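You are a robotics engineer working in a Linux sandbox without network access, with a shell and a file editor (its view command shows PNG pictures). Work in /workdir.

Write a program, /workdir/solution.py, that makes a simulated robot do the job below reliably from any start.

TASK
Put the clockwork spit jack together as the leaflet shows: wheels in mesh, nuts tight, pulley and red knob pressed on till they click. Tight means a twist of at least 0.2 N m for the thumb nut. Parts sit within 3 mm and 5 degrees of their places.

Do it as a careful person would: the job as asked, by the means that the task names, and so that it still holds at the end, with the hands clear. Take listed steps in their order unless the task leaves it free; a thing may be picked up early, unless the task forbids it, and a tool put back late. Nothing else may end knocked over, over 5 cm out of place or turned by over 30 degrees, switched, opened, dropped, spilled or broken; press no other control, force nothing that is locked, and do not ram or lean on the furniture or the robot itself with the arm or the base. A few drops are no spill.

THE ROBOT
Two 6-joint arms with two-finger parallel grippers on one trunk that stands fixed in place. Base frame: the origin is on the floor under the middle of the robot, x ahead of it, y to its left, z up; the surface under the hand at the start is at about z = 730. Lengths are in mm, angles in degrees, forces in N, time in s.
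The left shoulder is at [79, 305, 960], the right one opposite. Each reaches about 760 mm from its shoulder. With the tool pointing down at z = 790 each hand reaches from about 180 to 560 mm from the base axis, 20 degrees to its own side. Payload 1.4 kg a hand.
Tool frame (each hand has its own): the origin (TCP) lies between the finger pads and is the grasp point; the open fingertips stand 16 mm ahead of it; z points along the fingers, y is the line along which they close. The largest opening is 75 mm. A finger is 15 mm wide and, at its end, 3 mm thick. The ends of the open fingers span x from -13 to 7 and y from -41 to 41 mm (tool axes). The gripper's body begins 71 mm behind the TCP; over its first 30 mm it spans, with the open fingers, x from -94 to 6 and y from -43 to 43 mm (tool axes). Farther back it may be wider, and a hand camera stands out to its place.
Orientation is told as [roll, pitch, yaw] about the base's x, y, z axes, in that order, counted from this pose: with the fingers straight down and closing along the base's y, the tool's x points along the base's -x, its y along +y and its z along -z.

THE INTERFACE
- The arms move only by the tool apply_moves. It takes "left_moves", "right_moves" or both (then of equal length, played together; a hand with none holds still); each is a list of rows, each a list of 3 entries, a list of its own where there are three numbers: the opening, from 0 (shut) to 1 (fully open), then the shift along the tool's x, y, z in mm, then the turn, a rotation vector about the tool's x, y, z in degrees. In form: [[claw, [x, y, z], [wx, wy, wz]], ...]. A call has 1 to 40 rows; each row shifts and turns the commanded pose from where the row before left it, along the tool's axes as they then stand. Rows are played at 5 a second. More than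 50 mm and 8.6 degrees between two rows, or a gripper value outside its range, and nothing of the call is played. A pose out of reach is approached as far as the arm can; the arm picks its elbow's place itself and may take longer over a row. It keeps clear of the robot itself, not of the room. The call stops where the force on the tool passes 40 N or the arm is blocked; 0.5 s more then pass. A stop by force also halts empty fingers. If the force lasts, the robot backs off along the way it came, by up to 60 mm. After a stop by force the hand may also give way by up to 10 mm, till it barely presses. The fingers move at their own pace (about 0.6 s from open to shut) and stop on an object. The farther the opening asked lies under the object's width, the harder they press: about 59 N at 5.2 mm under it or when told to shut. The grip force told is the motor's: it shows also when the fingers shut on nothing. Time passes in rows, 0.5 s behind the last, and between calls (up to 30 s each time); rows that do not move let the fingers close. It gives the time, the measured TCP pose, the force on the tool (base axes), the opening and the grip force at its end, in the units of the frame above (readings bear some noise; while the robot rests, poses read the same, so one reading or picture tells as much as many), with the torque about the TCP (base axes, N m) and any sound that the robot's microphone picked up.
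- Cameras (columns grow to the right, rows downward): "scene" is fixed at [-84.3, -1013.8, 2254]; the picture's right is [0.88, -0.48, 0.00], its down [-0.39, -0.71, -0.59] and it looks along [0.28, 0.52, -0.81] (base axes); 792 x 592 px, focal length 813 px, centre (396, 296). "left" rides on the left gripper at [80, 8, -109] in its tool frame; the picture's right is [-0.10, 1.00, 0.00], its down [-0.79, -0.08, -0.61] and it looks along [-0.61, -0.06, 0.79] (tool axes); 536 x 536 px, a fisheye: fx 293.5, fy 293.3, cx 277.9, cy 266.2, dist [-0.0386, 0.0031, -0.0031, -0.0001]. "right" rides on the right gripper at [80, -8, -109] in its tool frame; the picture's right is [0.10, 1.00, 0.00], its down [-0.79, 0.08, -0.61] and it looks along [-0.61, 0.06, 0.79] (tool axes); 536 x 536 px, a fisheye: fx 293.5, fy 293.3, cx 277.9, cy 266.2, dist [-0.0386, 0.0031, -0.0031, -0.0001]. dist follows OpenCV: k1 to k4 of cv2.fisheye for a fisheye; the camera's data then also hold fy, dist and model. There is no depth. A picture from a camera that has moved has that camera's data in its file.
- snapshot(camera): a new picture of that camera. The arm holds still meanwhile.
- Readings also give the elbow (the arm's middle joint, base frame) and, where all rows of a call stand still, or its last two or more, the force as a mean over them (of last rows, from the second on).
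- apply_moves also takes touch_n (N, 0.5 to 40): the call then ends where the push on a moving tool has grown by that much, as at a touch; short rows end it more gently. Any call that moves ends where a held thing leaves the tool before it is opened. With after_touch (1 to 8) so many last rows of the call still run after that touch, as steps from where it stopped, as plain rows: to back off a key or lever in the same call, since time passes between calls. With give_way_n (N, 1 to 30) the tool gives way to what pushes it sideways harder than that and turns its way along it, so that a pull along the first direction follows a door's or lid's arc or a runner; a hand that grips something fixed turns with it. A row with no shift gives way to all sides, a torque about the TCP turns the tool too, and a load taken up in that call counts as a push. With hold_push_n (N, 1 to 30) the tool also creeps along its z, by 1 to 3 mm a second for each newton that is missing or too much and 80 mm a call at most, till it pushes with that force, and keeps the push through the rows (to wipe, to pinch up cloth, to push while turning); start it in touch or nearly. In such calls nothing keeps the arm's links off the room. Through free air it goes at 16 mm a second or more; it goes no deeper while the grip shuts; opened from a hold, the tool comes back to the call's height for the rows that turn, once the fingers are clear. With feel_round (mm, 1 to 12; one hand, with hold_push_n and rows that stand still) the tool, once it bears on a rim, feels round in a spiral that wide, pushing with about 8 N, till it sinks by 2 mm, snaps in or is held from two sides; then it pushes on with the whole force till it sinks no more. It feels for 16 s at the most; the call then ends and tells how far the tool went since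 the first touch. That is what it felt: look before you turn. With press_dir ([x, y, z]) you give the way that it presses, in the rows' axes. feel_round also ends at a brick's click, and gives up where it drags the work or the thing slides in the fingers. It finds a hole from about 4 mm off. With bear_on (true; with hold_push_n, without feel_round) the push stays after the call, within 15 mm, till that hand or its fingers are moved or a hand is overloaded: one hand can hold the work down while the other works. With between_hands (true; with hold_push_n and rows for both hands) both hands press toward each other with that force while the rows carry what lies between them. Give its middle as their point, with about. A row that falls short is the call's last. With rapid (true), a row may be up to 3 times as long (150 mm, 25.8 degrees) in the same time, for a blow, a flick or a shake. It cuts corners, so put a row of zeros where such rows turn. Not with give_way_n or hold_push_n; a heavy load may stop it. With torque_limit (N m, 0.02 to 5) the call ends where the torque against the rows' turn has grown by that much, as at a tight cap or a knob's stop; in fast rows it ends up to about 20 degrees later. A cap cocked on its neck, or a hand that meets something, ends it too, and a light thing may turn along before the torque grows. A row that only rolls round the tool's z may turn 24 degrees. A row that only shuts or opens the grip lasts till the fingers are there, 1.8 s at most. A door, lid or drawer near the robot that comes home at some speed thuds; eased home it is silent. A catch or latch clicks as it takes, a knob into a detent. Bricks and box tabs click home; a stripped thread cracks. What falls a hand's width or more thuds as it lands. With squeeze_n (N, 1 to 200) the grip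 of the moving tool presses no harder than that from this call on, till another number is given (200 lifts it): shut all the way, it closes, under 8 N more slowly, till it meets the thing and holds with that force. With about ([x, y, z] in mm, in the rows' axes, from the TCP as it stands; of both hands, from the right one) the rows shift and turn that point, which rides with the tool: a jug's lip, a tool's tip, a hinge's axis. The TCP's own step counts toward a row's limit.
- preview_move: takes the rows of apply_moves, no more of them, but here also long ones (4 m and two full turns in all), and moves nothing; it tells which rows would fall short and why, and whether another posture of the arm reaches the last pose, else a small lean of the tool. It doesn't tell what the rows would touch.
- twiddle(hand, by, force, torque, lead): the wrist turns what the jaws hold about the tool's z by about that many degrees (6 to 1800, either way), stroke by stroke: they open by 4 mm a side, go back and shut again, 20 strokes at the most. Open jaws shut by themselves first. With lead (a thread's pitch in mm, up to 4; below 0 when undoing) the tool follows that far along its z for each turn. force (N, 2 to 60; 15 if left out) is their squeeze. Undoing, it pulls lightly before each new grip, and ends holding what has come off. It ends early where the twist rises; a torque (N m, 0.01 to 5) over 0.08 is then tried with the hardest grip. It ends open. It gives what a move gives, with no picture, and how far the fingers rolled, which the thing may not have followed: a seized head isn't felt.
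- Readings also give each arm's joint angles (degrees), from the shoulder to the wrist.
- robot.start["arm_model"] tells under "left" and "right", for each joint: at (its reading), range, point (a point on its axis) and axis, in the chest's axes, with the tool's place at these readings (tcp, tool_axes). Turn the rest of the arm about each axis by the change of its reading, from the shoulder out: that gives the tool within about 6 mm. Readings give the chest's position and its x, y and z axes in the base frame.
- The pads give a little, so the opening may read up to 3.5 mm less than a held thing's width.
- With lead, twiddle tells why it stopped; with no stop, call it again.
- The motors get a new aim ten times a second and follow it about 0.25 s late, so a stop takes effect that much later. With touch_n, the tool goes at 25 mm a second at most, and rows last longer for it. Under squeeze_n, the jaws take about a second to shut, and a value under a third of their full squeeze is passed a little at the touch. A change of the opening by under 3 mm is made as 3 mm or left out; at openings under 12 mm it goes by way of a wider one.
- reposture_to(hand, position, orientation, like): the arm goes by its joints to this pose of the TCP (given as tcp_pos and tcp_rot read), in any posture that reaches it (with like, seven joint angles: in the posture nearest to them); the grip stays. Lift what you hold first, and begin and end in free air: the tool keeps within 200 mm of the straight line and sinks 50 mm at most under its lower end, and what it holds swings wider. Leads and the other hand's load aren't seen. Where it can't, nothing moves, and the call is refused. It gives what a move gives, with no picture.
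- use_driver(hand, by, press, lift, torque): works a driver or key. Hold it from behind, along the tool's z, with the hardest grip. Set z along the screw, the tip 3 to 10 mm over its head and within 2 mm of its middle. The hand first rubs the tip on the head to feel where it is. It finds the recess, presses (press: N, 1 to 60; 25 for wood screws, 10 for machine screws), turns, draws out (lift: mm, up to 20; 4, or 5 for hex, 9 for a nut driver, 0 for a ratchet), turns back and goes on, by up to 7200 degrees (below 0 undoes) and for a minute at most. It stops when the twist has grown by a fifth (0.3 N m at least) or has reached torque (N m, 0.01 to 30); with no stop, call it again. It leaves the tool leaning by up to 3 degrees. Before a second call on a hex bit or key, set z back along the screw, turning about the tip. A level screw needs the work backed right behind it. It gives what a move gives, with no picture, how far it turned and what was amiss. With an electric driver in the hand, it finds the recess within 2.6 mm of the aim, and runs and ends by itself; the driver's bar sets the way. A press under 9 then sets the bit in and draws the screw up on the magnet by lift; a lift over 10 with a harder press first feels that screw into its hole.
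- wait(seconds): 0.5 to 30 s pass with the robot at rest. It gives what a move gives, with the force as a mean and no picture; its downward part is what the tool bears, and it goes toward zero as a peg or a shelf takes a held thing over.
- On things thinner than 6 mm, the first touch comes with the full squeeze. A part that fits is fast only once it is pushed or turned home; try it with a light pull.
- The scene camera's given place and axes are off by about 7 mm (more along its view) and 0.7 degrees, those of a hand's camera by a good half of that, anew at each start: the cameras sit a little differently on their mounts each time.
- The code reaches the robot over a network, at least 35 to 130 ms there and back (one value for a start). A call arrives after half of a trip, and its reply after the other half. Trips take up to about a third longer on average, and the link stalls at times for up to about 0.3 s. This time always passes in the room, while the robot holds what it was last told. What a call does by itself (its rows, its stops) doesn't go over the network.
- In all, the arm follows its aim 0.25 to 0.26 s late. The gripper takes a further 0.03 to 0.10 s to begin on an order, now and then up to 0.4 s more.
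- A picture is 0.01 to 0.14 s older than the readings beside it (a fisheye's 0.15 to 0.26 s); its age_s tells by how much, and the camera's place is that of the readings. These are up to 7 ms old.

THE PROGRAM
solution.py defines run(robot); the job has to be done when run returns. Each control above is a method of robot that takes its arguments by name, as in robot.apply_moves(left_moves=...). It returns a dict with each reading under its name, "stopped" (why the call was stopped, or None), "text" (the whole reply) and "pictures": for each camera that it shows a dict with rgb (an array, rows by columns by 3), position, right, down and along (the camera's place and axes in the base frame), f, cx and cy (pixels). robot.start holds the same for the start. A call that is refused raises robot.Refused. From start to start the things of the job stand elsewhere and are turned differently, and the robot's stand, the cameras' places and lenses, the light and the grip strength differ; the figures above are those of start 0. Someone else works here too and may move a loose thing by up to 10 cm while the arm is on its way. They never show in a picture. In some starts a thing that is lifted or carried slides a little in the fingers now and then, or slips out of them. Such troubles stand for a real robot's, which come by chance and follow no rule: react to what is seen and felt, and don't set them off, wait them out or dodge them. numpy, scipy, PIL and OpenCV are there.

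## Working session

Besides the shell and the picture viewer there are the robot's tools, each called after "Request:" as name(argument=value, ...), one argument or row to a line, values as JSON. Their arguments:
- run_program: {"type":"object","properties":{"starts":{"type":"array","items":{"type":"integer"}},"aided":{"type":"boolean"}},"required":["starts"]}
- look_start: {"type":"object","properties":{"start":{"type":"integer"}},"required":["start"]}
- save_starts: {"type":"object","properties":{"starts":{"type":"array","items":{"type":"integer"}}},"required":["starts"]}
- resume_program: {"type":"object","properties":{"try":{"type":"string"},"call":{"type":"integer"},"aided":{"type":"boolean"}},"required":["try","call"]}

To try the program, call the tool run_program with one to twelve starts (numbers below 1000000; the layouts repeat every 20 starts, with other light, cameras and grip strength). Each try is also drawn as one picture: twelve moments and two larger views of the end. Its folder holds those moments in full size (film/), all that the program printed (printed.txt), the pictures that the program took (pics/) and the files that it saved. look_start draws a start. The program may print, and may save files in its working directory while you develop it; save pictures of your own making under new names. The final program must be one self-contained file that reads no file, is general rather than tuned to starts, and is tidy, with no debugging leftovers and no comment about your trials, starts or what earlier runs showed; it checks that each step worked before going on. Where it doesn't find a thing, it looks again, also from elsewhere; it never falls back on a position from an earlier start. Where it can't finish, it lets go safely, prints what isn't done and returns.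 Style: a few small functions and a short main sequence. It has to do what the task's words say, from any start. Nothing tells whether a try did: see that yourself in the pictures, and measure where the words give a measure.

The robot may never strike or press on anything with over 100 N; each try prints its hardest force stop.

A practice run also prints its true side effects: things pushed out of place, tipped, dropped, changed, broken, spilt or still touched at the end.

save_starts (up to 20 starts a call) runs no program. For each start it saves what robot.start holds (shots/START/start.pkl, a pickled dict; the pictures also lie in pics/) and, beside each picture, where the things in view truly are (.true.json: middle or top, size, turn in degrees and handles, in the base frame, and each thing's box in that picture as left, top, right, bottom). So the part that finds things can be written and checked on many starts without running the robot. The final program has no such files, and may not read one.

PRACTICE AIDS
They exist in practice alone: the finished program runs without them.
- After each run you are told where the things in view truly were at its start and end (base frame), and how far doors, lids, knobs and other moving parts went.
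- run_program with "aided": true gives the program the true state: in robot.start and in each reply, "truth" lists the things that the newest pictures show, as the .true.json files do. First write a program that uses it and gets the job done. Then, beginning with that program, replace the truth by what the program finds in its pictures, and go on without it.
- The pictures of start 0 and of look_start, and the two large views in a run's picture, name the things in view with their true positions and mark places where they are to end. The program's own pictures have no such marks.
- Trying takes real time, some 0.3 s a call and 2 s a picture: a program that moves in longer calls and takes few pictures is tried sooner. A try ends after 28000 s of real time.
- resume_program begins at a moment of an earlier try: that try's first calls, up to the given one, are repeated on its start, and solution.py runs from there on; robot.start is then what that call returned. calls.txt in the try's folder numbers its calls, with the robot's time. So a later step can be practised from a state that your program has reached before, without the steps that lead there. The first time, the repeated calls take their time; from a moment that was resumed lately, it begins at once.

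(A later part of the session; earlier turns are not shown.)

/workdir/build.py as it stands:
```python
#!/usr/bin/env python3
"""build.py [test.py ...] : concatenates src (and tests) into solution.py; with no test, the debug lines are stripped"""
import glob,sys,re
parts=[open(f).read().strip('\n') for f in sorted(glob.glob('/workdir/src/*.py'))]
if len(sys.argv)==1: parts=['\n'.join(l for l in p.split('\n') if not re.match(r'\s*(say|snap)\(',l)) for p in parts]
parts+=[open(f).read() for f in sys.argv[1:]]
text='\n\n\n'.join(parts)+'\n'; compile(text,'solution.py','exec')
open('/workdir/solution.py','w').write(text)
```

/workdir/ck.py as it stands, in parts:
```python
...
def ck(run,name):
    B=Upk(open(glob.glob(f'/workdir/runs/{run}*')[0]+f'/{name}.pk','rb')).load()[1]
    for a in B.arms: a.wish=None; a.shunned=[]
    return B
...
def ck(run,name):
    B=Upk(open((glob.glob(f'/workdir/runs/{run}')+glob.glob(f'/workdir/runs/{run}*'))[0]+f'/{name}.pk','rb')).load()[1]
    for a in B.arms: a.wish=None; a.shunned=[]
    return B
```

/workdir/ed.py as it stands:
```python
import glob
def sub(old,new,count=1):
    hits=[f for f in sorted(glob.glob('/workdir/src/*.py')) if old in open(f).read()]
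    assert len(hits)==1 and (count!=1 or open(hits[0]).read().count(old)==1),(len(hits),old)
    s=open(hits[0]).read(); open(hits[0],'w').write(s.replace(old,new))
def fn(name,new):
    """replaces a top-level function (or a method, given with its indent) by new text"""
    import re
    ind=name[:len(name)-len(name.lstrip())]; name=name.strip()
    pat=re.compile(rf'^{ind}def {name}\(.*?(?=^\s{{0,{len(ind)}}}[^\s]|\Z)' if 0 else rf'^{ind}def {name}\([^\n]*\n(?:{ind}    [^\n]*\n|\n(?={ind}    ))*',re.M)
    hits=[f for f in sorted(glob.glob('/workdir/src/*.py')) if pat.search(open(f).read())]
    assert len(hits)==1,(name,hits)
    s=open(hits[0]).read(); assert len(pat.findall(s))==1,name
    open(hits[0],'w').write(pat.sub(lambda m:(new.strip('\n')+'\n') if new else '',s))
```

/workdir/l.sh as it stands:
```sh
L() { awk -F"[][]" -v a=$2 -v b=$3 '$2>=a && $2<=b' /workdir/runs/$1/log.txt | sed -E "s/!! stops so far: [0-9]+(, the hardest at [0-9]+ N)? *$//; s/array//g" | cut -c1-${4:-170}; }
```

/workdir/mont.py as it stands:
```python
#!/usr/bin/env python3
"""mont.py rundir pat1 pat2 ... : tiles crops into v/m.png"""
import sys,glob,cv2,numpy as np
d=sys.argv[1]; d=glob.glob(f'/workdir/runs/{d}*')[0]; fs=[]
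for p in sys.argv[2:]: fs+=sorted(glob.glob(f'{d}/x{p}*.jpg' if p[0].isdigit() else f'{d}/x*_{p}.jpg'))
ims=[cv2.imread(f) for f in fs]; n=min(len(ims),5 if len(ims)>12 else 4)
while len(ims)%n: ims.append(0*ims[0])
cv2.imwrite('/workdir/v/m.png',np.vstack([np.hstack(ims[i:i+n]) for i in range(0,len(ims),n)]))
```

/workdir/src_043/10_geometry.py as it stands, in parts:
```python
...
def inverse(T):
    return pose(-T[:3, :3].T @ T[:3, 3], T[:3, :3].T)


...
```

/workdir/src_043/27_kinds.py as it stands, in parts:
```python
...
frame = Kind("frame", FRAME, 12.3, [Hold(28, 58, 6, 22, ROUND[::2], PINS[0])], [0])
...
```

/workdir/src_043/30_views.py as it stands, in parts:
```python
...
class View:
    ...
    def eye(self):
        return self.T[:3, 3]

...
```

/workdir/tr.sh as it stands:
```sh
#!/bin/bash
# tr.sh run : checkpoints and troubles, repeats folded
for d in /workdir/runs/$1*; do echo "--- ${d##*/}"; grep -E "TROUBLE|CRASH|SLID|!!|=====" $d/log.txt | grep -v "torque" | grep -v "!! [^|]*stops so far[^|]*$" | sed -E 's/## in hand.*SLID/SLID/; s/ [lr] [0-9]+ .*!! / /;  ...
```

```bash
cd /workdir; ./tr.sh 046 | fold -w 250; grep -c FORCED runs/046*/log.txt;  . ./l.sh; L 046_start36 1370 1449 200 | grep -vE "review" | head -120 | cut -c1-180
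```

```text
--- 046_start23
bring_frame[134] s0[156] s1[183] <[204] the large wheel sits too high> s2[240] s3[263] s4[288] <[361] the pillar sits too high> s5[400] s6[459] s7[490] <[534] the bridge sits too high> s8[577] s9[715] s10[846] s11[1087] s12[1143] s13[1164] <[1187] th
e key sits too high> s14[1225] <[1263] snap> s15[1267] s16[1286] <[1305] snap> finished[1311] 
--- 046_start25
bring_frame[254] <[266] the thumb nut isn't where it was> <[469] SLID> <[476] the frame isn't where it was> s0[492] s1[539] s2[598] <[628] the small wheel sits too high> s3[680] s4[712] s5[737] <[775] the pillar sits too high> s6[815] s7[843] <[856] 
the fingers don't get round the bridge> s8[913] s9[1037] s10[1162] s11[1343] <[1398] the ratchet sits too high> s12[1443] s13[1497] s14[1520] <[1585] snap> s15[1589] s16[1614] <[1633] snap> finished[1639] 
--- 046_start35
bring_frame[136] s0[154] <[158] the spring barrel isn't where it was> s1[197] <[225] the large wheel sits too high> s2[266] s3[310] s4[348] <[375] the pillar sits too high> s5[421] s6[454] s7[484] <[534] the bridge sits too high> s8[577] s9[743] s10[
851] s11[962] s12[1006] <[1012] the pawl isn't where it was> +s13[1060] <[1091] the key sits too high> s14[1133] <[1157] snap> s15[1161] s16[1182] <[1210] snap> finished[1217] 
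--- 046_start36
bring_frame[133] <[144] left hand out of reach, approached as far as the arm can: row 28> <[145] travel [14.5 -5.9 55.1 -0.1 -1.6 8.4]> s0[156] <[183] the spring barrel sits too high> s1[233] <[246] the fingers don't get round the large wheel> s2[289
] <[293] the small wheel isn't where it was> +s3[339] <[366] the fly sits too high> s4[404] <[416] stopped in row 4 (left hand): the held thing left the tool; the> <[417] the pillar has slipped out of the fingers> s5[463] s6[495] <[528] the pillar si
ts too high> s7[574] s8[607] s9[768] s10[915] s11[1108] s12[1142] <[1153] stopped in row 4 (left hand): the held thing left the tool; the> <[1154] the pawl has slipped out of the fingers> <[1193] the pawl sits too high> s13[1232] s14[1269] <[1290] sn
ap> s15[1294] <[1316] the bell sits too high> <[1367] the frame isn't where it was> ++<[1449] ## CRASH Traceback (most recent call last):> 
--- 046_start37
bring_frame[132] s0[153] s1[182] s2[206] <[232] the small wheel sits too high> s3[272] s4[314] s5[343] <[372] the pillar sits too high> s6[415] s7[444] <[511] the bridge sits too high> s8[552] s9[733] s10[870] <[875] the thumb nut isn't where it was>
 +s11[1049] <[1088] the ratchet sits too high> s12[1125] s13[1150] s14[1183] <[1219] snap> s15[1223] s16[1246] <[1268] snap> finished[1274] 
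--- 046_start46
bring_frame[132] s0[153] <[168] SLID> s1[194] <[202] SLID> <[204] stopped in row 8 (left hand): the held thing left the tool; the> <[205] the large wheel has slipped out of the fingers> s2[242] <[273] the small wheel sits too high> s3[310] s4[351] s5
[377] <[386] SLID> <[404] the pillar sits too high> s6[448] s7[476] s8[520] s9[646] s10[766] <[782] stopped in row 32 (right hand): the held thing left the tool; th> <[783] the thumb nut has slipped out of the fingers> s11[1052] <[1088] the ratchet s
its too high> s12[1130] s13[1153] s14[1177] <[1197] snap> s15[1201] <[1204] the bell isn't where it was> +s16[1254] <[1278] snap> finished[1284] 
runs/046_start23/log.txt:8
runs/046_start25/log.txt:6
runs/046_start35/log.txt:8
runs/046_start36/log.txt:10
runs/046_start37/log.txt:6
runs/046_start46/log.txt:6
[1370] l 0 anchor [308.9, 470.8, 933.4] F [0.7, 0.0, -0.1] M [0.0, -0.02, -0.01] w 74.9 0.2 
[1371] l 40  [405.0, 112.1, 923.4] F [-2.1, 0.6, 0.2] M [0.03, -0.04, -0.07] w 74.9 0.1 
[1372] l 17  [366.9, -8.6, 911.7] F [-2.6, 0.9, 0.0] M [0.0, -0.04, -0.04] w 74.9 0.0 
[1374] l 0 anchor [367.5, -9.1, 911.4] F [-2.3, 2.0, 0.1] M [0.02, -0.06, -0.05] w 74.9 0.1 
[1375] l 40  [313.9, 30.9, 957.6] F [2.2, -1.5, 0.6] M [0.0, 0.06, 0.05] w 74.9 0.0 
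[1376] l 4  [314.3, 28.9, 960.5] F [2.4, -1.5, 0.2] M [-0.01, 0.03, -0.03] w 74.9 0.1 
[1378] l 0 anchor [314.3, 28.9, 960.5] F [2.6, -1.7, 1.4] M [0.0, 0.02, 0.02] w 74.9 0.0 
[1379] l 24  [249.2, -22.8, 955.0] F [-0.3, 0.9, -0.5] M [-0.02, 0.03, -0.06] w 74.9 0.0 
[1381] l 0 anchor [248.5, -23.4, 954.3] F [0.6, 1.6, 0.0] M [0.01, 0.07, -0.06] w 74.9 0.3 
[1382] l 27  [280.3, -60.8, 928.0] F [-2.5, 1.2, 0.4] M [-0.01, -0.04, -0.02] w 74.9 0.1 
[1383] ## find jack [0.42, 0.13, 0.12, 0.12, 0.07] [ 0.9  1.4  2.5  1.  -0.   0.2]
[1384] l 0 anchor [280.8, -60.9, 928.0] F [-1.4, 1.4, 0.2] M [0.03, -0.06, 0.0] w 74.9 0.0 
[1385] l 40  [374.5, 361.2, 935.6] F [1.7, 0.1, 0.6] M [-0.02, 0.04, 0.04] w 74.9 0.1 
[1386] l 15  [311.3, 468.6, 930.7] F [2.3, 1.0, 0.0] M [-0.04, -0.01, 0.05] w 74.9 0.1 
[1387] r 0 anchor [279.7, -472.0, 929.2] F [1.6, -0.8, 0.0] M [0.0, 0.0, -0.01] w 30.0 0.0 
[1388] r 40  [348.9, -91.6, 885.6] F [-3.0, -0.6, -0.7] M [0.0, -0.03, 0.04] w 74.9 0.1 
[1389] r 9  [320.9, -37.2, 873.3] F [-2.5, -1.2, -0.7] M [-0.01, 0.01, 0.06] w 74.9 0.1 
[1391] r 0 anchor [320.9, -37.2, 873.4] F [-1.3, -0.3, -0.6] M [0.02, -0.04, 0.05] w 74.9 0.1 
[1392] r 34  [323.3, 16.3, 914.9] F [0.5, -0.3, 1.0] M [-0.01, 0.01, -0.01] w 74.9 0.1 
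[1394] r 0 anchor [323.2, 16.3, 914.8] F [0.1, 0.6, 1.3] M [0.01, 0.04, 0.04] w 74.9 0.1 
[1395] r 24  [328.9, -52.2, 906.7] F [1.8, 1.9, 0.2] M [-0.03, 0.03, 0.0] w 74.9 0.1 
[1397] r 0 anchor [329.0, -52.3, 906.7] F [1.5, 1.2, -0.1] M [-0.05, 0.01, -0.02] w 74.9 0.0 
[1398] r 32  [347.1, -65.7, 874.5] F [0.6, 0.1, 0.5] M [0.0, -0.01, 0.04] w 74.9 0.0 
[1399] ## jack 0.11 [-0.2  4.7  0.9  0.1  0.  -0. ]
[1399] ## TROUBLE the frame isn't where it was
[1400] r 0 anchor [346.9, -66.2, 874.0] F [-1.3, 0.1, 0.9] M [-0.03, -0.03, 0.03] w 74.9 0.0 
[1401] r 40  [303.9, -436.1, 920.8] F [1.8, -0.5, 0.7] M [0.01, 0.02, -0.05] w 74.9 0.0 
[1402] r 7  [281.3, -471.8, 928.3] F [1.5, -0.7, 0.8] M [0.06, 0.0, 0.0] w 74.9 0.0 
[1403] l 0 anchor [309.8, 468.6, 930.2] F [0.3, 0.3, -0.4] M [0.0, 0.01, 0.03] w 74.9 0.1 
[1404] l 40  [404.0, 112.9, 923.6] F [-3.7, 0.7, -0.5] M [0.03, -0.07, -0.04] w 74.9 0.2 
[1405] l 17  [369.1, -8.8, 916.0] F [-2.7, 1.2, -0.3] M [0.0, -0.04, -0.06] w 74.9 0.1 
[1407] l 0 anchor [369.3, -8.7, 916.1] F [-0.4, 0.6, -0.8] M [0.0, -0.04, 0.0] w 74.9 0.0 
[1408] l 40  [312.1, 32.7, 961.5] F [2.6, -2.0, 0.8] M [0.0, 0.04, -0.02] w 74.9 0.1 
[1409] l 4  [314.7, 31.9, 964.2] F [2.9, -1.7, 0.8] M [0.01, 0.01, 0.02] w 74.9 0.1 
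[1411] l 0 anchor [314.5, 31.7, 964.1] F [0.3, -0.5, 0.4] M [-0.01, 0.02, 0.02] w 74.9 0.1 
[1412] l 24  [249.5, -22.0, 956.8] F [-0.8, 1.3, 0.0] M [0.01, 0.04, -0.01] w 74.9 0.0 
[1414] l 0 anchor [249.4, -22.0, 956.9] F [-0.8, 1.5, 0.0] M [-0.03, 0.01, -0.01] w 74.9 0.0 
[1415] l 18  [290.7, -26.8, 955.0] F [-1.2, -0.1, -0.3] M [0.0, -0.03, -0.03] w 74.9 0.0 
[1416] ## find jack [0.44, 0.25, 0.28, 0.16, 0.12] [-6.4  3.6  0.8 -0.2  1.3  1.1]
[1417] l 0 anchor [291.1, -26.8, 955.0] F [-0.8, 0.8, -0.2] M [0.01, 0.0, -0.05] w 74.9 0.0 
[1418] l 40  [356.0, 397.7, 938.1] F [2.5, 0.5, 0.5] M [0.01, 0.06, 0.03] w 74.9 0.1 
[1419] l 11  [311.9, 469.4, 931.4] F [1.0, 1.0, 1.0] M [0.0, 0.03, 0.03] w 74.9 0.1 
[1420] r 0 anchor [279.9, -471.7, 928.1] F [1.0, -0.7, 0.8] M [0.03, -0.03, -0.03] w 74.9 0.0 
[1421] r 40  [348.7, -97.0, 881.3] F [-2.5, -1.9, -0.5] M [-0.02, -0.03, 0.05] w 74.9 0.0 
[1422] r 10  [315.0, -30.7, 869.0] F [-2.1, -1.0, -0.4] M [0.01, -0.02, 0.04] w 74.9 0.0 
[1424] r 0 anchor [314.6, -30.5, 867.9] F [-3.0, -1.2, 0.3] M [-0.02, -0.03, 0.0] w 74.9 0.1 
[1425] r 32  [316.7, 21.3, 911.7] F [0.5, -0.1, -0.5] M [-0.01, 0.04, -0.03] w 74.9 0.0 
[1427] r 0 anchor [316.7, 23.1, 912.5] F [0.1, -3.0, -1.7] M [0.04, 0.01, 0.01] w 74.9 0.1 
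[1428] r 23  [323.5, -46.6, 898.7] F [1.6, 0.8, -0.1] M [-0.06, -0.04, 0.02] w 74.9 0.0 
[1430] r 0 anchor [323.4, -46.7, 898.7] F [0.7, 1.5, -0.3] M [-0.06, -0.01, -0.03] w 74.9 0.0 
[1431] r 32  [341.7, -58.8, 868.0] F [-0.7, 0.9, 0.8] M [0.04, -0.05, 0.03] w 74.9 0.1 
[1432] ## jack 0.13 [-3.7 -1.8 -0.1 -0.   0.   2. ]
[1432] ## TROUBLE the frame isn't where it was
[1433] r 0 anchor [341.3, -59.2, 866.7] F [-0.1, 0.1, 0.4] M [-0.03, -0.04, 0.01] w 74.9 0.1 
[1434] r 40  [309.7, -425.2, 916.2] F [0.5, 0.9, -0.3] M [0.03, -0.01, -0.02] w 74.9 0.0 
[1435] r 8  [282.5, -471.0, 927.6] F [0.8, -0.8, 0.2] M [0.01, -0.04, -0.01] w 74.9 0.1 
[1436] l 0 anchor [310.6, 469.0, 931.2] F [1.3, 0.9, -0.2] M [0.01, 0.02, 0.01] w 74.9 0.0 
[1437] l 40  [398.4, 108.5, 920.6] F [-0.7, 2.1, -0.5] M [0.0, -0.02, -0.05] w 74.9 0.0 
[1438] l 16  [360.9, -4.8, 910.1] F [-1.8, 0.8, 0.8] M [-0.01, -0.04, -0.05] w 74.9 0.0 
[1440] l 0 anchor [361.8, -5.3, 910.6] F [0.1, -0.1, -0.1] M [0.04, -0.08, -0.02] w 74.9 0.1 
[1441] l 40  [306.9, 36.7, 956.9] F [2.7, -1.8, 1.2] M [-0.01, 0.07, 0.02] w 74.9 0.1 
[1442] l 4  [307.9, 34.8, 959.3] F [1.2, -2.3, 0.2] M [0.01, 0.0, 0.0] w 74.9 0.0 
[1444] l 0 anchor [308.0, 34.8, 959.3] F [1.2, -1.3, 0.4] M [-0.02, 0.04, -0.01] w 74.9 0.2 
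[1445] l 24  [241.9, -15.6, 954.0] F [-1.1, 2.3, -1.4] M [0.01, 0.01, 0.02] w 74.9 0.0 
[1447] l 0 anchor [242.0, -15.6, 954.0] F [0.1, 1.2, 0.3] M [0.01, 0.04, -0.03] w 74.9 0.0 
[1448] l 26  [274.7, -56.1, 926.8] F [-2.3, 0.9, -1.4] M [0.0, -0.05, 0.01] w 74.9 0.0 
[1449] ## CRASH Traceback (most recent call last):
```

```bash
cd /workdir && cat src/10_geometry.py; export OMP_NUM_THREADS=1 OPENBLAS_NUM_THREADS=1 && cat > _s.py <<'E'
from ck import *
for run in ('046_start36','046_start25','045_start21'):
    o=[]
    for s in range(0,17):
        try: B=ck(run,f's{s}')
        except Exception: break
        e=lambda T: np.abs(T[:3,:3].T@T[:3,:3]-np.eye(3)).max()
        o.append('%.0e'%e(B.frame.T))
    print(run,' '.join(o))
E
python3 _s.py; . ./l.sh; L 046_start36 1294 1367 200 | grep "##"; python3 mont.py 046_start36 1316 133 135 136 1383 1399 1416 1432
```

```text
# ---------------------------------------------------------------- geometry

UP = np.array([0.0, 0.0, 1.0])


def unit(v):
    return v / np.maximum(np.linalg.norm(v, axis=-1, keepdims=True), 1e-12)


def turn(axis, degrees=1.0):
    """Rotation matrix for the rotation vector axis * degrees."""
    return cv2.Rodrigues(np.radians(np.asarray(axis, float) * degrees))[0]


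def turn_of(R):
    """Rotation vector of a matrix, in degrees."""
    return Rotation.from_matrix(R[:3, :3]).as_rotvec(degrees=True)


def pose(p=(0, 0, 0), R=None):
    T = np.eye(4)
    T[:3, 3] = p
    if R is not None:
        T[:3, :3] = R
    return T


def inverse(T):
    return pose(-T[:3, :3].T @ T[:3, 3], T[:3, :3].T)


def carry(T, points):
    return np.asarray(points, float) @ T[:3, :3].T + T[:3, 3]


def nudged(T, step, about=None):
    """T shifted by step[:3] (mm) and turned by step[3:] (degrees) about a point, all in outer axes."""
    about = T[:3, 3] if about is None else about
    R = turn(step[3:])
    return pose(about + step[:3] + R @ (T[:3, 3] - about), R @ T[:3, :3])


def gap(A, B):
    """The step that takes pose B to pose A."""
    return np.r_[A[:3, 3] - B[:3, 3], turn_of(A[:3, :3] @ B[:3, :3].T)]


def swing(a, b):
    """The least rotation that takes direction a to direction b."""
    axis = np.cross(a, b)
    angle = np.degrees(np.arctan2(np.linalg.norm(axis), a @ b))
    return turn(unit(axis if np.linalg.norm(axis) > 1e-9 else np.cross(a, [0.6, 0.8, 0.0])), angle)


def angle_between(a, b):
    return np.degrees(np.arccos(np.clip(unit(a) @ unit(b), -1, 1)))


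def heading(v):
    return np.degrees(np.arctan2(v[1], v[0]))


def wrap(angle, period=360.0):
    return (angle + period / 2) % period - period / 2


def spin(axis, degrees, vectors):
    """Each vector turned about one unit axis by its own angle."""
    angle, vectors = np.radians(degrees)[..., None], np.asarray(vectors, float)
    along = (vectors @ axis)[..., None] * axis
    return along + (vectors - along) * np.cos(angle) + np.cross(axis, vectors) * np.sin(angle)


def spun(axis, a, b):
    """The angles about a unit axis that take the vectors a toward the vectors b."""
    return np.degrees(np.arctan2(np.cross(a, b) @ axis, (a * b).sum(-1) - (a @ axis) * (b @ axis)))


def raised(T, height):
    return pose([0, 0, height]) @ T


def level(T, height):
    return pose([*T[:2, 3], height], turn(UP, heading(T[:3, 0])))


def upright(T, within):
    return angle_between(T[:3, 2], UP) < within


def lever(offset):
    """Takes a step about one point to the same step about a point that lies off it by offset."""
    A = np.eye(6)
    A[:3, 3:] = np.radians(np.cross(np.eye(3), offset)).T
    return A


def carry_all(poses, points):
    return points @ poses[:, :3, :3].transpose(0, 2, 1) + poses[:, None, :3, 3]
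046_start36 1e-15 4e-14 1e-13 3e-13 9e-12 3e-11 8e-11 2e-09 6e-09 6e-08 5e-07 5e-06 1e-05 4e-04 1e-03 3e-03
046_start25 7e-16 2e-15 6e-15 2e-13 5e-13 1e-12 4e-11 1e-10 4e-10 3e-09 3e-08 3e-07 7e-06 2e-05 6e-05 2e-04 6e-04
045_start21 4e-16 2e-15 4e-15 1e-14 4e-14 1e-13 3e-13 1e-12 9e-12 8e-11 7e-10 6e-09 2e-08 6e-08 2e-07 5e-07 2e-06
[1294] ## jack 0.56 [-0.4  0.5  1.1 -0.1 -0.2  0.1]
[1294] ## height pulley 1 [(0.7, -1.6), (0.61, -1.0), (0.12, 6.2), (0.14, 9.2), (0.22, 11.4)] [ 0.2  0.1 -1.6 -0.2 -0.   0.2]
[1294] ## ===== s15 clock 2648.5 cpu 140 MB 415 05:57
[1294] ## plan bell 0 cost 1.6 0.5 1
[1297] ## approach bell right 250 [-0.6  1.5  0.1 -0.   0.  -0. ] 15.8 [-1.3  0.  38.4] [ 0.2  0.  -1. ]
[1297] ## way in [0. 0. 0.]
[1301] ## at [ 0.4  0.7 -1.7] [-0.   0.1 -0.5  0.4 -0.  -0.1]
[1304] ## in hand (132, ([-2. , -0. , -1.3,  0. ,  0.3,  0. ])) (140, ([-1.8, -0. , -1.9, -0. ,  0.4, -0. ])) 
[1304] ## next True 0.4 0
[1304] ## next True 0.4 0
[1308] ## in hand (117, ([ 0.2,  0. , -0.5, -0. ,  0.1,  0.1])) (120, ([ 0.3,  0. , -0.7, -0. ,  0.1,  0.1])) 
[1308] ## jack 0.53 [-1.1  0.1  0.1  0.1 -0.2 -0. ]
[1311] ## tap [0. 0.] 0.0 [ 0.2  1.3 -9.5] [ 0.6 -1.   0.6] 1847.4
[1312] ## slide 0 [0. 0.] -4 [ 0.6  1.7 -1. ] [-0.1  0.1 -0.1] [-0.4 -0.4  5.4]
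[1312] ## end [ 0.6  1.7 -1.  -0.1  0.1 -0.1]
[1316] ## jack 0.53 [-0.1  0.4  2.3  0.   0.1  0.2]
[1316] ## height bell 1 [(0.51, -2.1), (0.11, 2.5), (0.09, 5.9), (0.06, 8.8), (0.12, 12.3)] [-0.8  0.5 -2.1  0.1 -0.2  0.4]
[1316] ## FORCED high bell
[1316] ## TROUBLE the bell sits too high
[1328] ## jack 0.68 [-1.7  1.5  2.7  0.1  0.2  0.2]
[1328] ## jack 0.57 [-1.1 -0.5  2.  -0.1  0.   0. ]
[1328] ## jack 0.66 [-0.6 -2.2  1.7 -0.   0.   0.3]
[1328] ## jack 0.51 [ 0.9 -1.   2.1 -0.2  0.1  0.1]
[1328] ## height bell 4 [(0.45, -2.9), (0.19, 1.1), (0.18, 6.3), (0.18, 8.5), (0.11, 11.5)] [-0.4  1.2 -2.9 -0.   0.  -0.1]
[1328] ## FORCED high bell
[1328] ## plan bell 0 cost 1.6 0.6 1
[1332] ## jack 0.73 [ 0.8 -0.8  2.4  0.1  0.   0.2]
[1332] ## way in [0. 0. 0.]
[1335] ## at [ 0.3  0.7 -0.7] [-0.1 -0.1 -0.2  0.2 -0.  -0.1]
[1338] ## in hand (69, ([ 0.5,  0.1, -0.1, -0. ,  0.4, -0. ])) (48, ([ -0.4,   0. ,   4.3,  -0. , -10.8,   0. ])) 
[1338] ## next True 1.4 0
[1338] ## next True 1.8 0
[1341] ## in hand (68, ([ 0.1, -0. , -0. ,  0. ,  0.2, -0. ])) (57, ([ -1.7,  -0.1,   4.5,   0. , -12.1,  -0. ])) 
[1341] ## jack 0.41 [-1.4  3.   1.6  0.2 -0.  -0.2]
[1345] ## tap [0. 0.] 0.0 [0.9 0.1 0.9] [-0.6 -1.6  7.9] 0.0
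[1349] ## tap [-0.5 -1. ] 0.8 [-1.2 -1.4  1.1] [-1.1 -0.4  5.8] 0.0
[1353] ## tap [-0.5  1. ] 0.9 [1.4 1.1 1.3] [-1.  -2.2  6.2] 0.0
[1357] ## tap [-1.   0.5] 1.0 [-0.2  1.3  1.2] [ 0.  -0.8  3.6] 0.0
[1362] ## tap [ 0.5 -2. ] 1.1 [  0.3  -3.7 -10.8] [ 0.2  0.2 -0.1] 18621.53
[1363] ## slide 0 [0. 0.] -4 [ 0.5 -3.6  0.8] [-0.2  0.1  0. ] [0.9 0.  8.9]
[1363] ## end [ 0.5 -3.6  0.8 -0.2  0.1  0. ]
[1367] ## jack 0.26 [2.4 4.3 1.3 0.2 0.1 0.4]
[1367] ## TROUBLE the frame isn't where it was
```

View /workdir/v/m.png

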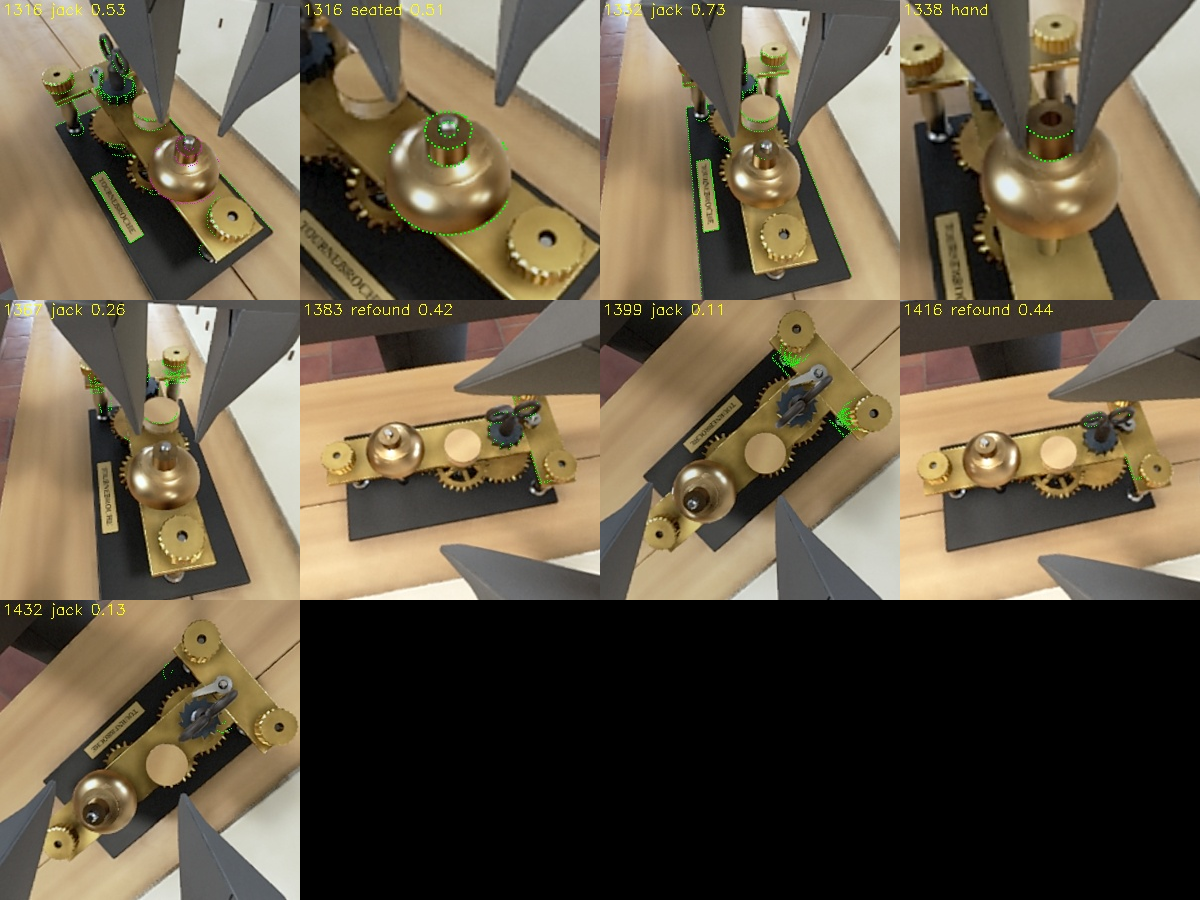

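```bash
cd /workdir && cat > _e.py <<'E'
from ed import *
fn('inverse','''def inverse(T):
    return np.linalg.inv(T)
''')
E
python3 _e.py; . ./l.sh; L 046_start25 120 492 170 | grep -E "##|!!" | grep -vE "review|way up|next|way in| at " | head -90
```

```text
[135] ## found bridge 827 [ 574.8 -367.1  776.1] 0
[135] ## found spring barrel 259 [547.6 138.7 769.4] 0
[135] ## found bell 212 [ 432.5 -106.6  756.1] 0
[135] ## found fly 115 [644.  254.8 769.9] 0
[135] ## found pillar 128 [533.7 220.1 769.8] 0
[135] ## found small wheel 83 [621.2 323.1 770.4] 0
[135] ## found pillar 83 [460.2  47.5 769.9] 0
[135] ## found thumb nut 89 [ 480.8 -273.8  748.9] 0
[135] ## found pillar 100 [438.4 370.6 770.1] 0
[135] ## found key 74 [ 467.7 -495.6  751.2] 0
[135] ## found thumb nut 66 [ 466.4 -450.9  749. ] 0
[135] ## found large wheel 58 [618.  429.  758.7] 61
[135] ## found pawl 74 [624.5 200.6 746.6] 0
[135] ## found pulley 32 [ 401.  -179.1  745.3] 89
[135] ## found thumb nut 26 [406.3  26.9 742.7] 90
[135] ## found ratchet 16 [419.5 122.4 742.3] 34
[254] ## found red knob 57 [ 465.7 -409.   749.7] 0
[254] ## ===== bring_frame clock 652.3 cpu 90 MB 412 05:33
[266] ## inspect thumb nut 13 ((4.488954070846812, 178.57910635258804), 91)
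[266] ## TROUBLE the thumb nut isn't where it was
[417] ## found thumb nut 32 [406.4  26.4 742.9] 91
[433] ## inspect thumb nut 20 ((0.5676127156202673, 1.3026741087224842), 90)
[433] ## plan thumb nut 90 cost 1.9 3.0 1
[440] ## approach thumb nut right 51 [ 2.6  2.9  0.5  0.   0.5 -1.9] 25.2 [ 9.7  0.  15.4] [-0.8  0.  -0.6]
[447] ## in hand (25, ([-0.8,  0.3, -0.7, -0. , -0.8,  0.1])) (26, ([ 1. , -0. , -0.9,  0. ,  5.7,  0.1])) 
[451] ## in hand (82, ([ 0.2, -0. , -0. ,  0.1, -0.3,  0.1])) (82, ([ 0.2, -0. , -0.2,  0. , -0.9,  0.1])) 
[453] ## down [ 1.  -1.  -0.7 -0.2  0.1 -0.1] [-0.1  0.2  1.5]
[456] ## plan frame 0 cost 1.7 0.3 1
[460] ## approach frame right 924 [ 0.   4.1 -0.2 -0.2  0.3 -0.2] 6 [-9.5  7.8 49.1] [-0.5  0.2 -0.9]
[469] ## in hand (164, ([ 1.9, -0. , -0.3,  1.3,  0.7,  1.6])) (364, ([ -8.6,  -1.2,  17.2,   1.6, -13.7,   1.7])) SLID
[472] ## down [ 5.3  7.3  0.7  0.6 -0.4  0. ] [ -1.8  -3.2 -11.5]
[476] ## jack 0.19 [-5.7 -3.5  0.7  0.5  0.4 -1.6]
[476] ## TROUBLE the frame isn't where it was
[492] ## find jack [0.54, 0.54, 0.23, 0.23, 0.39] [-8.4 -9.3 -0.3 -0.1  0.2 -3.5]
[492] ## ===== s0 clock 1337.9 cpu 146 MB 424 05:39
[492] ## plan spring barrel 0 cost 1.4 0.8 1
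```

```bash
cd /workdir && python3 mont.py 046_start25 0266 0433 0440 0447 0460 0469 0476 0492; . ./l.sh; L 046_start25 460 476 170
```

```text
[460] ## approach frame right 924 [ 0.   4.1 -0.2 -0.2  0.3 -0.2] 6 [-9.5  7.8 49.1] [-0.5  0.2 -0.9]
[460] ## way in [0. 0. 0.]
[461] r 7  [561.2, -0.1, 808.2] F [-0.2, -0.4, 1.0] M [-0.02, 0.05, 0.03] w 20.2 0.1 
[462] r 4  [558.4, -1.5, 790.4] F [0.6, -0.8, 1.2] M [0.02, 0.02, 0.01] w 20.2 0.1 
[463] r 2  [559.6, -1.5, 790.8] F [-3.6, -2.1, -0.4] M [0.03, 0.0, -0.01] w 20.2 0.1 
[464] r 2  [560.8, -2.3, 794.1] F [1.2, 0.9, -0.7] M [0.03, 0.03, -0.03] w 20.2 0.0 
[465] r 2  [564.9, -0.6, 798.1] F [-1.3, -0.6, -0.5] M [-0.02, -0.02, 0.05] w 20.2 0.0 
[465] ## at [-2.  -1.2 -2.3] [-0.1 -0.2 -0.2  0.1 -0.1 -0. ]
[466] r 1 {'squeeze_n': 60} [564.6, -0.2, 798.6] F [4.3, 1.6, -0.6] M [0.01, 0.17, 0.07] w 5.6 56.9 
[466] ## next False 0.3 0
[466] ## next False 0.3 0
[467] r 0 anchor [564.6, -0.3, 798.5] F [2.5, 1.6, 0.0] M [0.03, 0.15, 0.07] w 5.6 57.2 
[468] r 35  [290.2, 27.9, 803.7] F [1.3, -0.3, -9.7] M [-0.1, -0.01, 0.02] w 5.8 56.7 
[469] ## in hand (164, ([ 1.9, -0. , -0.3,  1.3,  0.7,  1.6])) (364, ([ -8.6,  -1.2,  17.2,   1.6, -13.7,   1.7])) SLID
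[470] r 14  [290.2, 29.4, 801.2] F [-2.2, -2.6, -12.0] M [0.25, -0.12, 0.01] w 5.8 57.0 
[471] r 6  [291.3, 31.6, 793.3] F [-0.8, -0.2, -8.2] M [0.48, -0.32, 0.03] w 5.8 57.0 
[472] r 4  [293.3, 34.5, 794.0] F [-1.8, -3.2, -11.5] M [0.3, -0.2, 0.0] w 5.8 57.1 
[472] ## down [ 5.3  7.3  0.7  0.6 -0.4  0. ] [ -1.8  -3.2 -11.5]
[473] r 1  [293.2, 33.3, 792.6] F [-0.4, -2.5, -2.5] M [0.82, -0.43, 0.03] w 5.8 56.7 
[474] r 1  [294.3, 27.7, 791.5] F [-0.5, -0.6, -0.2] M [-0.05, -0.04, -0.04] w 21.8 0.1 
[475] r 10  [295.2, 25.7, 850.4] F [-1.1, -0.4, -1.6] M [0.01, 0.0, 0.0] w 21.8 0.0 
[476] ## jack 0.19 [-5.7 -3.5  0.7  0.5  0.4 -1.6]
[476] ## TROUBLE the frame isn't where it was
```

View /workdir/v/m.png

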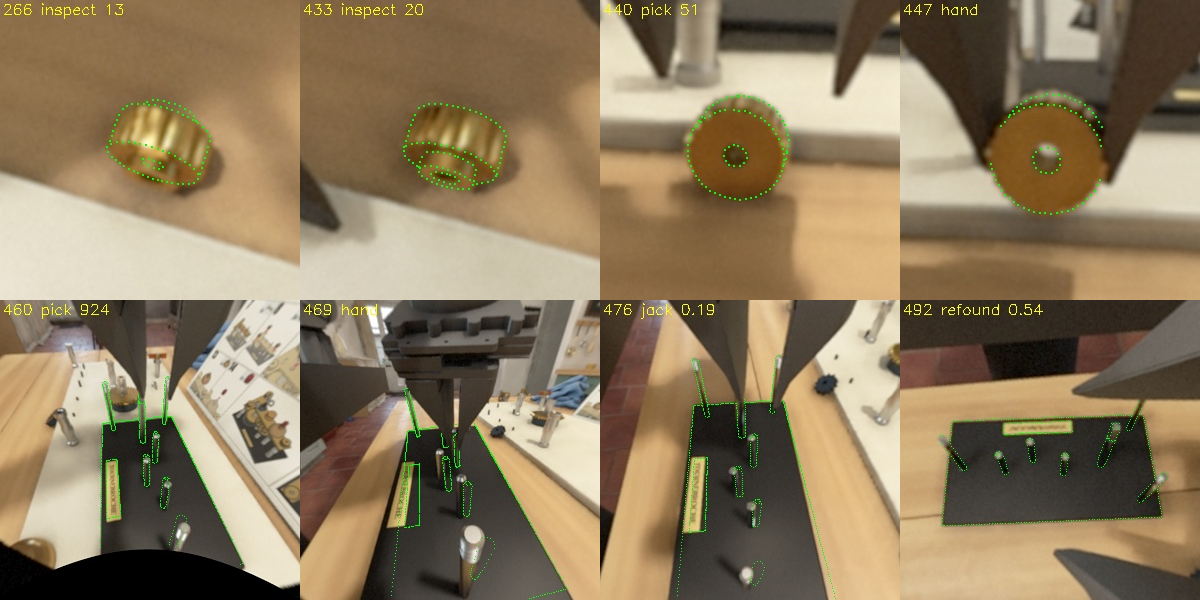

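```bash
cd /workdir && python3 build.py t/common.py
```

```text
(no output)
```

Request:
run_program(
  starts=[20,22,44,28,29,54],
)

```text
start 20: the program ran to its end; ended at 3176 s after 1472 calls; force stops 0; side effects: none; picture: runs/047_start20/film.png
truly, at the start (base frame, mm): jack frame middle [506.0, -123.0, 790.0], turned -90.0 degrees; spring barrel middle [534.0, 59.0, 769.0], turned 95.0 degrees; large wheel middle [504.0, 150.0, 777.0], turned 170.0 degrees; small wheel middle [356.0, 267.0, 757.0], turned 138.0 degrees; fan fly middle [454.0, 313.0, 769.0], turned -59.0 degrees; steel pillar middle [509.0, 269.0, 770.0], turned 65.0 degrees; steel pillar middle [563.0, 271.0, 770.0], turned -155.0 degrees; steel pillar middle [336.0, 195.0, 737.0], turned -91.0 degrees; brass bridge middle [534.0, -449.0, 776.0], turned -90.0 degrees; ratchet middle [365.0, 27.0, 745.0], turned -48.0 degrees; steel pawl middle [442.0, 158.0, 746.0], turned -13.0 degrees; winding key middle [413.0, -364.0, 763.0], turned -173.0 degrees; bronze bell middle [466.0, -293.0, 757.0], turned -90.0 degrees; thumb nut middle [378.0, -236.0, 749.0], turned -47.0 degrees; thumb nut middle [384.0, -552.0, 749.0], turned -147.0 degrees; thumb nut middle [394.0, -105.0, 749.0], turned 161.0 degrees
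truly, at the end (base frame, mm): jack frame middle [282.0, 11.0, 778.0], turned -93.0 degrees; spring barrel middle [286.0, 64.0, 771.0], turned 30.0 degrees; large wheel middle [292.0, 24.0, 779.0], turned 117.0 degrees; small wheel middle [274.0, -6.0, 770.0], turned 39.0 degrees; fan fly middle [284.0, -35.0, 771.0], turned -63.0 degrees; steel pillar middle [327.0, 97.0, 771.0], turned 22.0 degrees; steel pillar middle [248.0, 102.0, 771.0], turned 117.0 degrees; steel pillar middle [277.0, -79.0, 771.0], turned -172.0 degrees; brass bridge middle [282.0, 10.0, 821.0], turned -93.0 degrees; ratchet middle [286.0, 65.0, 808.0], turned 177.0 degrees; steel pawl middle [275.0, 85.0, 808.0], turned -117.0 degrees; winding key middle [285.0, 64.0, 834.0], turned -93.0 degrees; bronze bell middle [280.0, -33.0, 823.0], turned -44.0 degrees; thumb nut middle [248.0, 102.0, 811.0], turned 38.0 degrees; thumb nut middle [277.0, -78.0, 811.0], turned -25.0 degrees; thumb nut middle [328.0, 97.0, 811.0], turned 80.0 degrees

start 22: the program ran to its end; ended at 2289 s after 1096 calls; force stops 0; side effects: none; picture: runs/047_start22/film.png
truly, at the start (base frame, mm): jack frame middle [556.0, 27.0, 790.0], turned -90.0 degrees; spring barrel middle [616.0, 216.0, 769.0], turned -46.0 degrees; large wheel middle [519.0, 297.0, 777.0], turned -90.0 degrees; small wheel middle [420.0, 345.0, 769.0], turned -72.0 degrees; fan fly middle [461.0, 243.0, 769.0], turned -71.0 degrees; steel pillar middle [456.0, 93.0, 770.0], turned -90.0 degrees; steel pillar middle [609.0, 309.0, 770.0], turned -137.0 degrees; steel pillar middle [385.0, 248.0, 737.0], turned 93.0 degrees; brass bridge middle [584.0, -299.0, 776.0], turned -90.0 degrees; ratchet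 middle [422.0, 462.0, 746.0], turned 139.0 degrees; steel pawl middle [426.0, 61.0, 746.0], turned 9.0 degrees; winding key middle [467.0, -297.0, 763.0], turned -143.0 degrees; bronze bell middle [516.0, -143.0, 757.0], turned -90.0 degrees; thumb nut middle [407.0, 1.0, 740.0], turned 162.0 degrees; thumb nut middle [411.0, -421.0, 740.0], turned 48.0 degrees; thumb nut middle [444.0, -196.0, 751.0], turned 160.0 degrees
truly, at the end (base frame, mm): jack frame middle [295.0, -1.0, 778.0], turned -89.0 degrees; spring barrel middle [294.0, 52.0, 771.0], turned -128.0 degrees; large wheel middle [304.0, 12.0, 779.0], turned -166.0 degrees; small wheel middle [288.0, -19.0, 770.0], turned -180.0 degrees; steel pillar middle [333.0, 88.0, 771.0], turned -104.0 degrees; steel pillar middle [296.0, -90.0, 771.0], turned 104.0 degrees; steel pillar middle [254.0, 87.0, 771.0], turned 88.0 degrees; brass bridge middle [295.0, -2.0, 821.0], turned -90.0 degrees; ratchet middle [294.0, 52.0, 808.0], turned 89.0 degrees; steel pawl middle [283.0, 72.0, 808.0], turned -112.0 degrees; winding key middle [294.0, 52.0, 834.0], turned -89.0 degrees; bronze bell middle [295.0, -45.0, 823.0], turned -58.0 degrees; thumb nut middle [333.0, 88.0, 811.0], turned 40.0 degrees; thumb nut middle [296.0, -91.0, 811.0], turned 37.0 degrees; thumb nut middle [253.0, 87.0, 811.0], turned 125.0 degrees; boxwood pulley middle [304.0, 12.0, 812.0], turned 168.0 degrees

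start 44: the program ran to its end; ended at 2573 s after 1202 calls; force stops 0; side effects: none; picture: runs/047_start44/film.png
truly, at the start (base frame, mm): jack frame middle [606.0, -73.0, 790.0], turned -90.0 degrees; spring barrel middle [629.0, 107.0, 769.0], turned 107.0 degrees; large wheel middle [569.0, 197.0, 777.0], turned -90.0 degrees; small wheel middle [564.0, 279.0, 769.0], turned -90.0 degrees; fan fly middle [472.0, 405.0, 739.0], turned 177.0 degrees; steel pillar middle [434.0, 45.0, 737.0], turned -92.0 degrees; steel pillar middle [633.0, 302.0, 770.0], turned 62.0 degrees; steel pillar middle [427.0, 284.0, 737.0], turned -89.0 degrees; brass bridge middle [634.0, -399.0, 776.0], turned -90.0 degrees; ratchet middle [491.0, 112.0, 746.0], turned -154.0 degrees; steel pawl middle [479.0, 301.0, 746.0], turned 157.0 degrees; winding key middle [508.0, -495.0, 763.0], turned -109.0 degrees; bronze bell middle [456.0, -49.0, 753.0], turned 115.0 degrees; thumb nut middle [543.0, -223.0, 749.0], turned 105.0 degrees; thumb nut middle [474.0, -131.0, 749.0], turned -5.0 degrees; thumb nut middle [520.0, -359.0, 749.0], turned -37.0 degrees
truly, at the end (base frame, mm): jack frame middle [313.0, -1.0, 778.0], turned -89.0 degrees; spring barrel middle [312.0, 52.0, 771.0], turned 20.0 degrees; large wheel middle [322.0, 12.0, 779.0], turned -147.0 degrees; small wheel middle [306.0, -19.0, 770.0], turned 131.0 degrees; fan fly middle [319.0, -48.0, 771.0], turned 16.0 degrees; steel pillar middle [271.0, 86.0, 771.0], turned -166.0 degrees; steel pillar middle [315.0, -90.0, 771.0], turned -5.0 degrees; steel pillar middle [352.0, 88.0, 771.0], turned -95.0 degrees; brass bridge middle [313.0, -1.0, 821.0], turned -89.0 degrees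; ratchet middle [312.0, 52.0, 808.0], turned -179.0 degrees; steel pawl middle [301.0, 73.0, 808.0], turned -113.0 degrees; winding key middle [312.0, 52.0, 834.0], turned -89.0 degrees; bronze bell middle [314.0, -45.0, 823.0], turned 119.0 degrees; thumb nut middle [271.0, 86.0, 811.0], turned 149.0 degrees; thumb nut middle [351.0, 88.0, 811.0], turned -65.0 degrees; thumb nut middle [315.0, -91.0, 811.0], turned -34.0 degrees

start 28: the program ran to its end; ended at 2288 s after 1114 calls; force stops 0; side effects: none; picture: runs/047_start28/film.png
truly, at the start (base frame, mm): jack frame middle [556.0, -123.0, 790.0], turned -90.0 degrees; spring barrel middle [564.0, 95.0, 769.0], turned 131.0 degrees; large wheel middle [433.0, 272.0, 777.0], turned -33.0 degrees; small wheel middle [514.0, 229.0, 769.0], turned -90.0 degrees; fan fly middle [557.0, 283.0, 769.0], turned 161.0 degrees; steel pillar middle [581.0, 237.0, 770.0], turned 89.0 degrees; steel pillar middle [510.0, 309.0, 770.0], turned -89.0 degrees; steel pillar middle [624.0, 185.0, 770.0], turned 170.0 degrees; brass bridge middle [584.0, -449.0, 776.0], turned -90.0 degrees; ratchet middle [432.0, 129.0, 746.0], turned -145.0 degrees; steel pawl middle [429.0, -213.0, 746.0], turned -47.0 degrees; winding key middle [447.0, -452.0, 763.0], turned -16.0 degrees; bronze bell middle [440.0, -41.0, 757.0], turned 43.0 degrees; thumb nut middle [486.0, -288.0, 749.0], turned 13.0 degrees; thumb nut middle [424.0, -299.0, 749.0], turned 52.0 degrees; thumb nut middle [404.0, -356.0, 737.0], turned -3.0 degrees
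truly, at the end (base frame, mm): jack frame middle [308.0, 3.0, 778.0], turned -89.0 degrees; spring barrel middle [307.0, 55.0, 771.0], turned 87.0 degrees; large wheel middle [317.0, 16.0, 779.0], turned -93.0 degrees; small wheel middle [301.0, -16.0, 770.0], turned 175.0 degrees; fan fly middle [314.0, -44.0, 771.0], turned 114.0 degrees; steel pillar middle [266.0, 90.0, 771.0], turned 12.0 degrees; steel pillar middle [346.0, 92.0, 771.0], turned -149.0 degrees; steel pillar middle [310.0, -87.0, 771.0], turned 150.0 degrees; brass bridge middle [308.0, 1.0, 821.0], turned -89.0 degrees; ratchet middle [307.0, 56.0, 808.0], turned 91.0 degrees; steel pawl middle [295.0, 75.0, 808.0], turned -115.0 degrees; winding key middle [307.0, 56.0, 834.0], turned 91.0 degrees; bronze bell middle [309.0, -42.0, 823.0], turned 36.0 degrees; thumb nut middle [266.0, 90.0, 811.0], turned 144.0 degrees; thumb nut middle [346.0, 91.0, 811.0], turned 42.0 degrees; thumb nut middle [310.0, -87.0, 811.0], turned 34.0 degrees

start 29: the program ran to its end; ended at 2631 s after 1209 calls; force stops 0; side effects: none; picture: runs/047_start29/film.png
truly, at the start (base frame, mm): jack frame middle [506.0, 127.0, 790.0], turned -90.0 degrees; spring barrel middle [558.0, 306.0, 769.0], turned -17.0 degrees; large wheel middle [362.0, 195.0, 766.0], turned 137.0 degrees; small wheel middle [457.0, 397.0, 769.0], turned 111.0 degrees; fan fly middle [448.0, 294.0, 769.0], turned -60.0 degrees; steel pillar middle [471.0, 465.0, 770.0], turned 174.0 degrees; steel pillar middle [513.0, 575.0, 758.0], turned -17.0 degrees; steel pillar middle [329.0, 382.0, 737.0], turned 89.0 degrees; brass bridge middle [534.0, -199.0, 776.0], turned -90.0 degrees; ratchet middle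 [403.0, 29.0, 746.0], turned 122.0 degrees; steel pawl middle [390.0, 320.0, 746.0], turned 20.0 degrees; winding key middle [371.0, -266.0, 763.0], turned 150.0 degrees; bronze bell middle [466.0, -43.0, 757.0], turned -90.0 degrees; thumb nut middle [391.0, 91.0, 749.0], turned -6.0 degrees; thumb nut middle [422.0, -329.0, 737.0], turned 63.0 degrees; thumb nut middle [452.0, -132.0, 749.0], turned -157.0 degrees
truly, at the end (base frame, mm): jack frame middle [277.0, 3.0, 778.0], turned -90.0 degrees; spring barrel middle [277.0, 56.0, 771.0], turned -46.0 degrees; large wheel middle [286.0, 16.0, 779.0], turned 89.0 degrees; small wheel middle [270.0, -15.0, 770.0], turned 3.0 degrees; steel pillar middle [237.0, 91.0, 771.0], turned 64.0 degrees; steel pillar middle [277.0, -87.0, 771.0], turned -137.0 degrees; steel pillar middle [317.0, 91.0, 771.0], turned -132.0 degrees; brass bridge middle [277.0, 2.0, 821.0], turned -90.0 degrees; ratchet middle [277.0, 56.0, 808.0], turned 91.0 degrees; steel pawl middle [265.0, 76.0, 808.0], turned -114.0 degrees; winding key middle [277.0, 56.0, 834.0], turned -90.0 degrees; bronze bell middle [277.0, -41.0, 823.0], turned -70.0 degrees; thumb nut middle [317.0, 91.0, 811.0], turned 7.0 degrees; thumb nut middle [277.0, -87.0, 811.0], turned 45.0 degrees; thumb nut middle [237.0, 91.0, 811.0], turned -135.0 degrees; boxwood pulley middle [286.0, 16.0, 812.0], turned -61.0 degrees

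start 54: the program ran to its end; ended at 2355 s after 1105 calls; force stops 0; side effects: none; picture: runs/047_start54/film.png
truly, at the start (base frame, mm): jack frame middle [556.0, 27.0, 790.0], turned -90.0 degrees; spring barrel middle [539.0, 205.0, 769.0], turned -90.0 degrees; large wheel middle [591.0, 310.0, 777.0], turned -24.0 degrees; small wheel middle [488.0, 308.0, 769.0], turned 19.0 degrees; fan fly middle [491.0, 477.0, 758.0], turned -32.0 degrees; steel pillar middle [414.0, 474.0, 758.0], turned 72.0 degrees; steel pillar middle [459.0, 120.0, 770.0], turned 137.0 degrees; steel pillar middle [478.0, 171.0, 770.0], turned -120.0 degrees; brass bridge middle [584.0, -299.0, 776.0], turned -90.0 degrees; ratchet middle [571.0, 425.0, 746.0], turned 56.0 degrees; steel pawl middle [437.0, 43.0, 746.0], turned -155.0 degrees; winding key middle [440.0, -449.0, 736.0], turned 20.0 degrees; bronze bell middle [449.0, -98.0, 757.0], turned 9.0 degrees; thumb nut middle [493.0, -222.0, 749.0], turned -136.0 degrees; thumb nut middle [404.0, -221.0, 737.0], turned -1.0 degrees; thumb nut middle [457.0, -362.0, 749.0], turned -105.0 degrees
truly, at the end (base frame, mm): jack frame middle [323.0, 13.0, 778.0], turned -94.0 degrees; spring barrel middle [327.0, 66.0, 771.0], turned -86.0 degrees; large wheel middle [333.0, 25.0, 779.0], turned -108.0 degrees; small wheel middle [315.0, -5.0, 770.0], turned -83.0 degrees; steel pillar middle [316.0, -77.0, 771.0], turned 7.0 degrees; brass bridge middle [322.0, 11.0, 821.0], turned -94.0 degrees; ratchet middle [326.0, 65.0, 808.0], turned -94.0 degrees; steel pawl middle [316.0, 86.0, 808.0], turned -120.0 degrees; winding key middle [326.0, 65.0, 834.0], turned 85.0 degrees; bronze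 bell middle [319.0, -32.0, 823.0], turned 43.0 degrees; thumb nut middle [289.0, 103.0, 811.0], turned -115.0 degrees; thumb nut middle [369.0, 97.0, 811.0], turned -41.0 degrees; thumb nut middle [316.0, -77.0, 811.0], turned -66.0 degrees; boxwood pulley middle [333.0, 25.0, 812.0], turned 103.0 degrees; bell knob middle [320.0, -32.0, 846.0], turned 157.0 degrees
```

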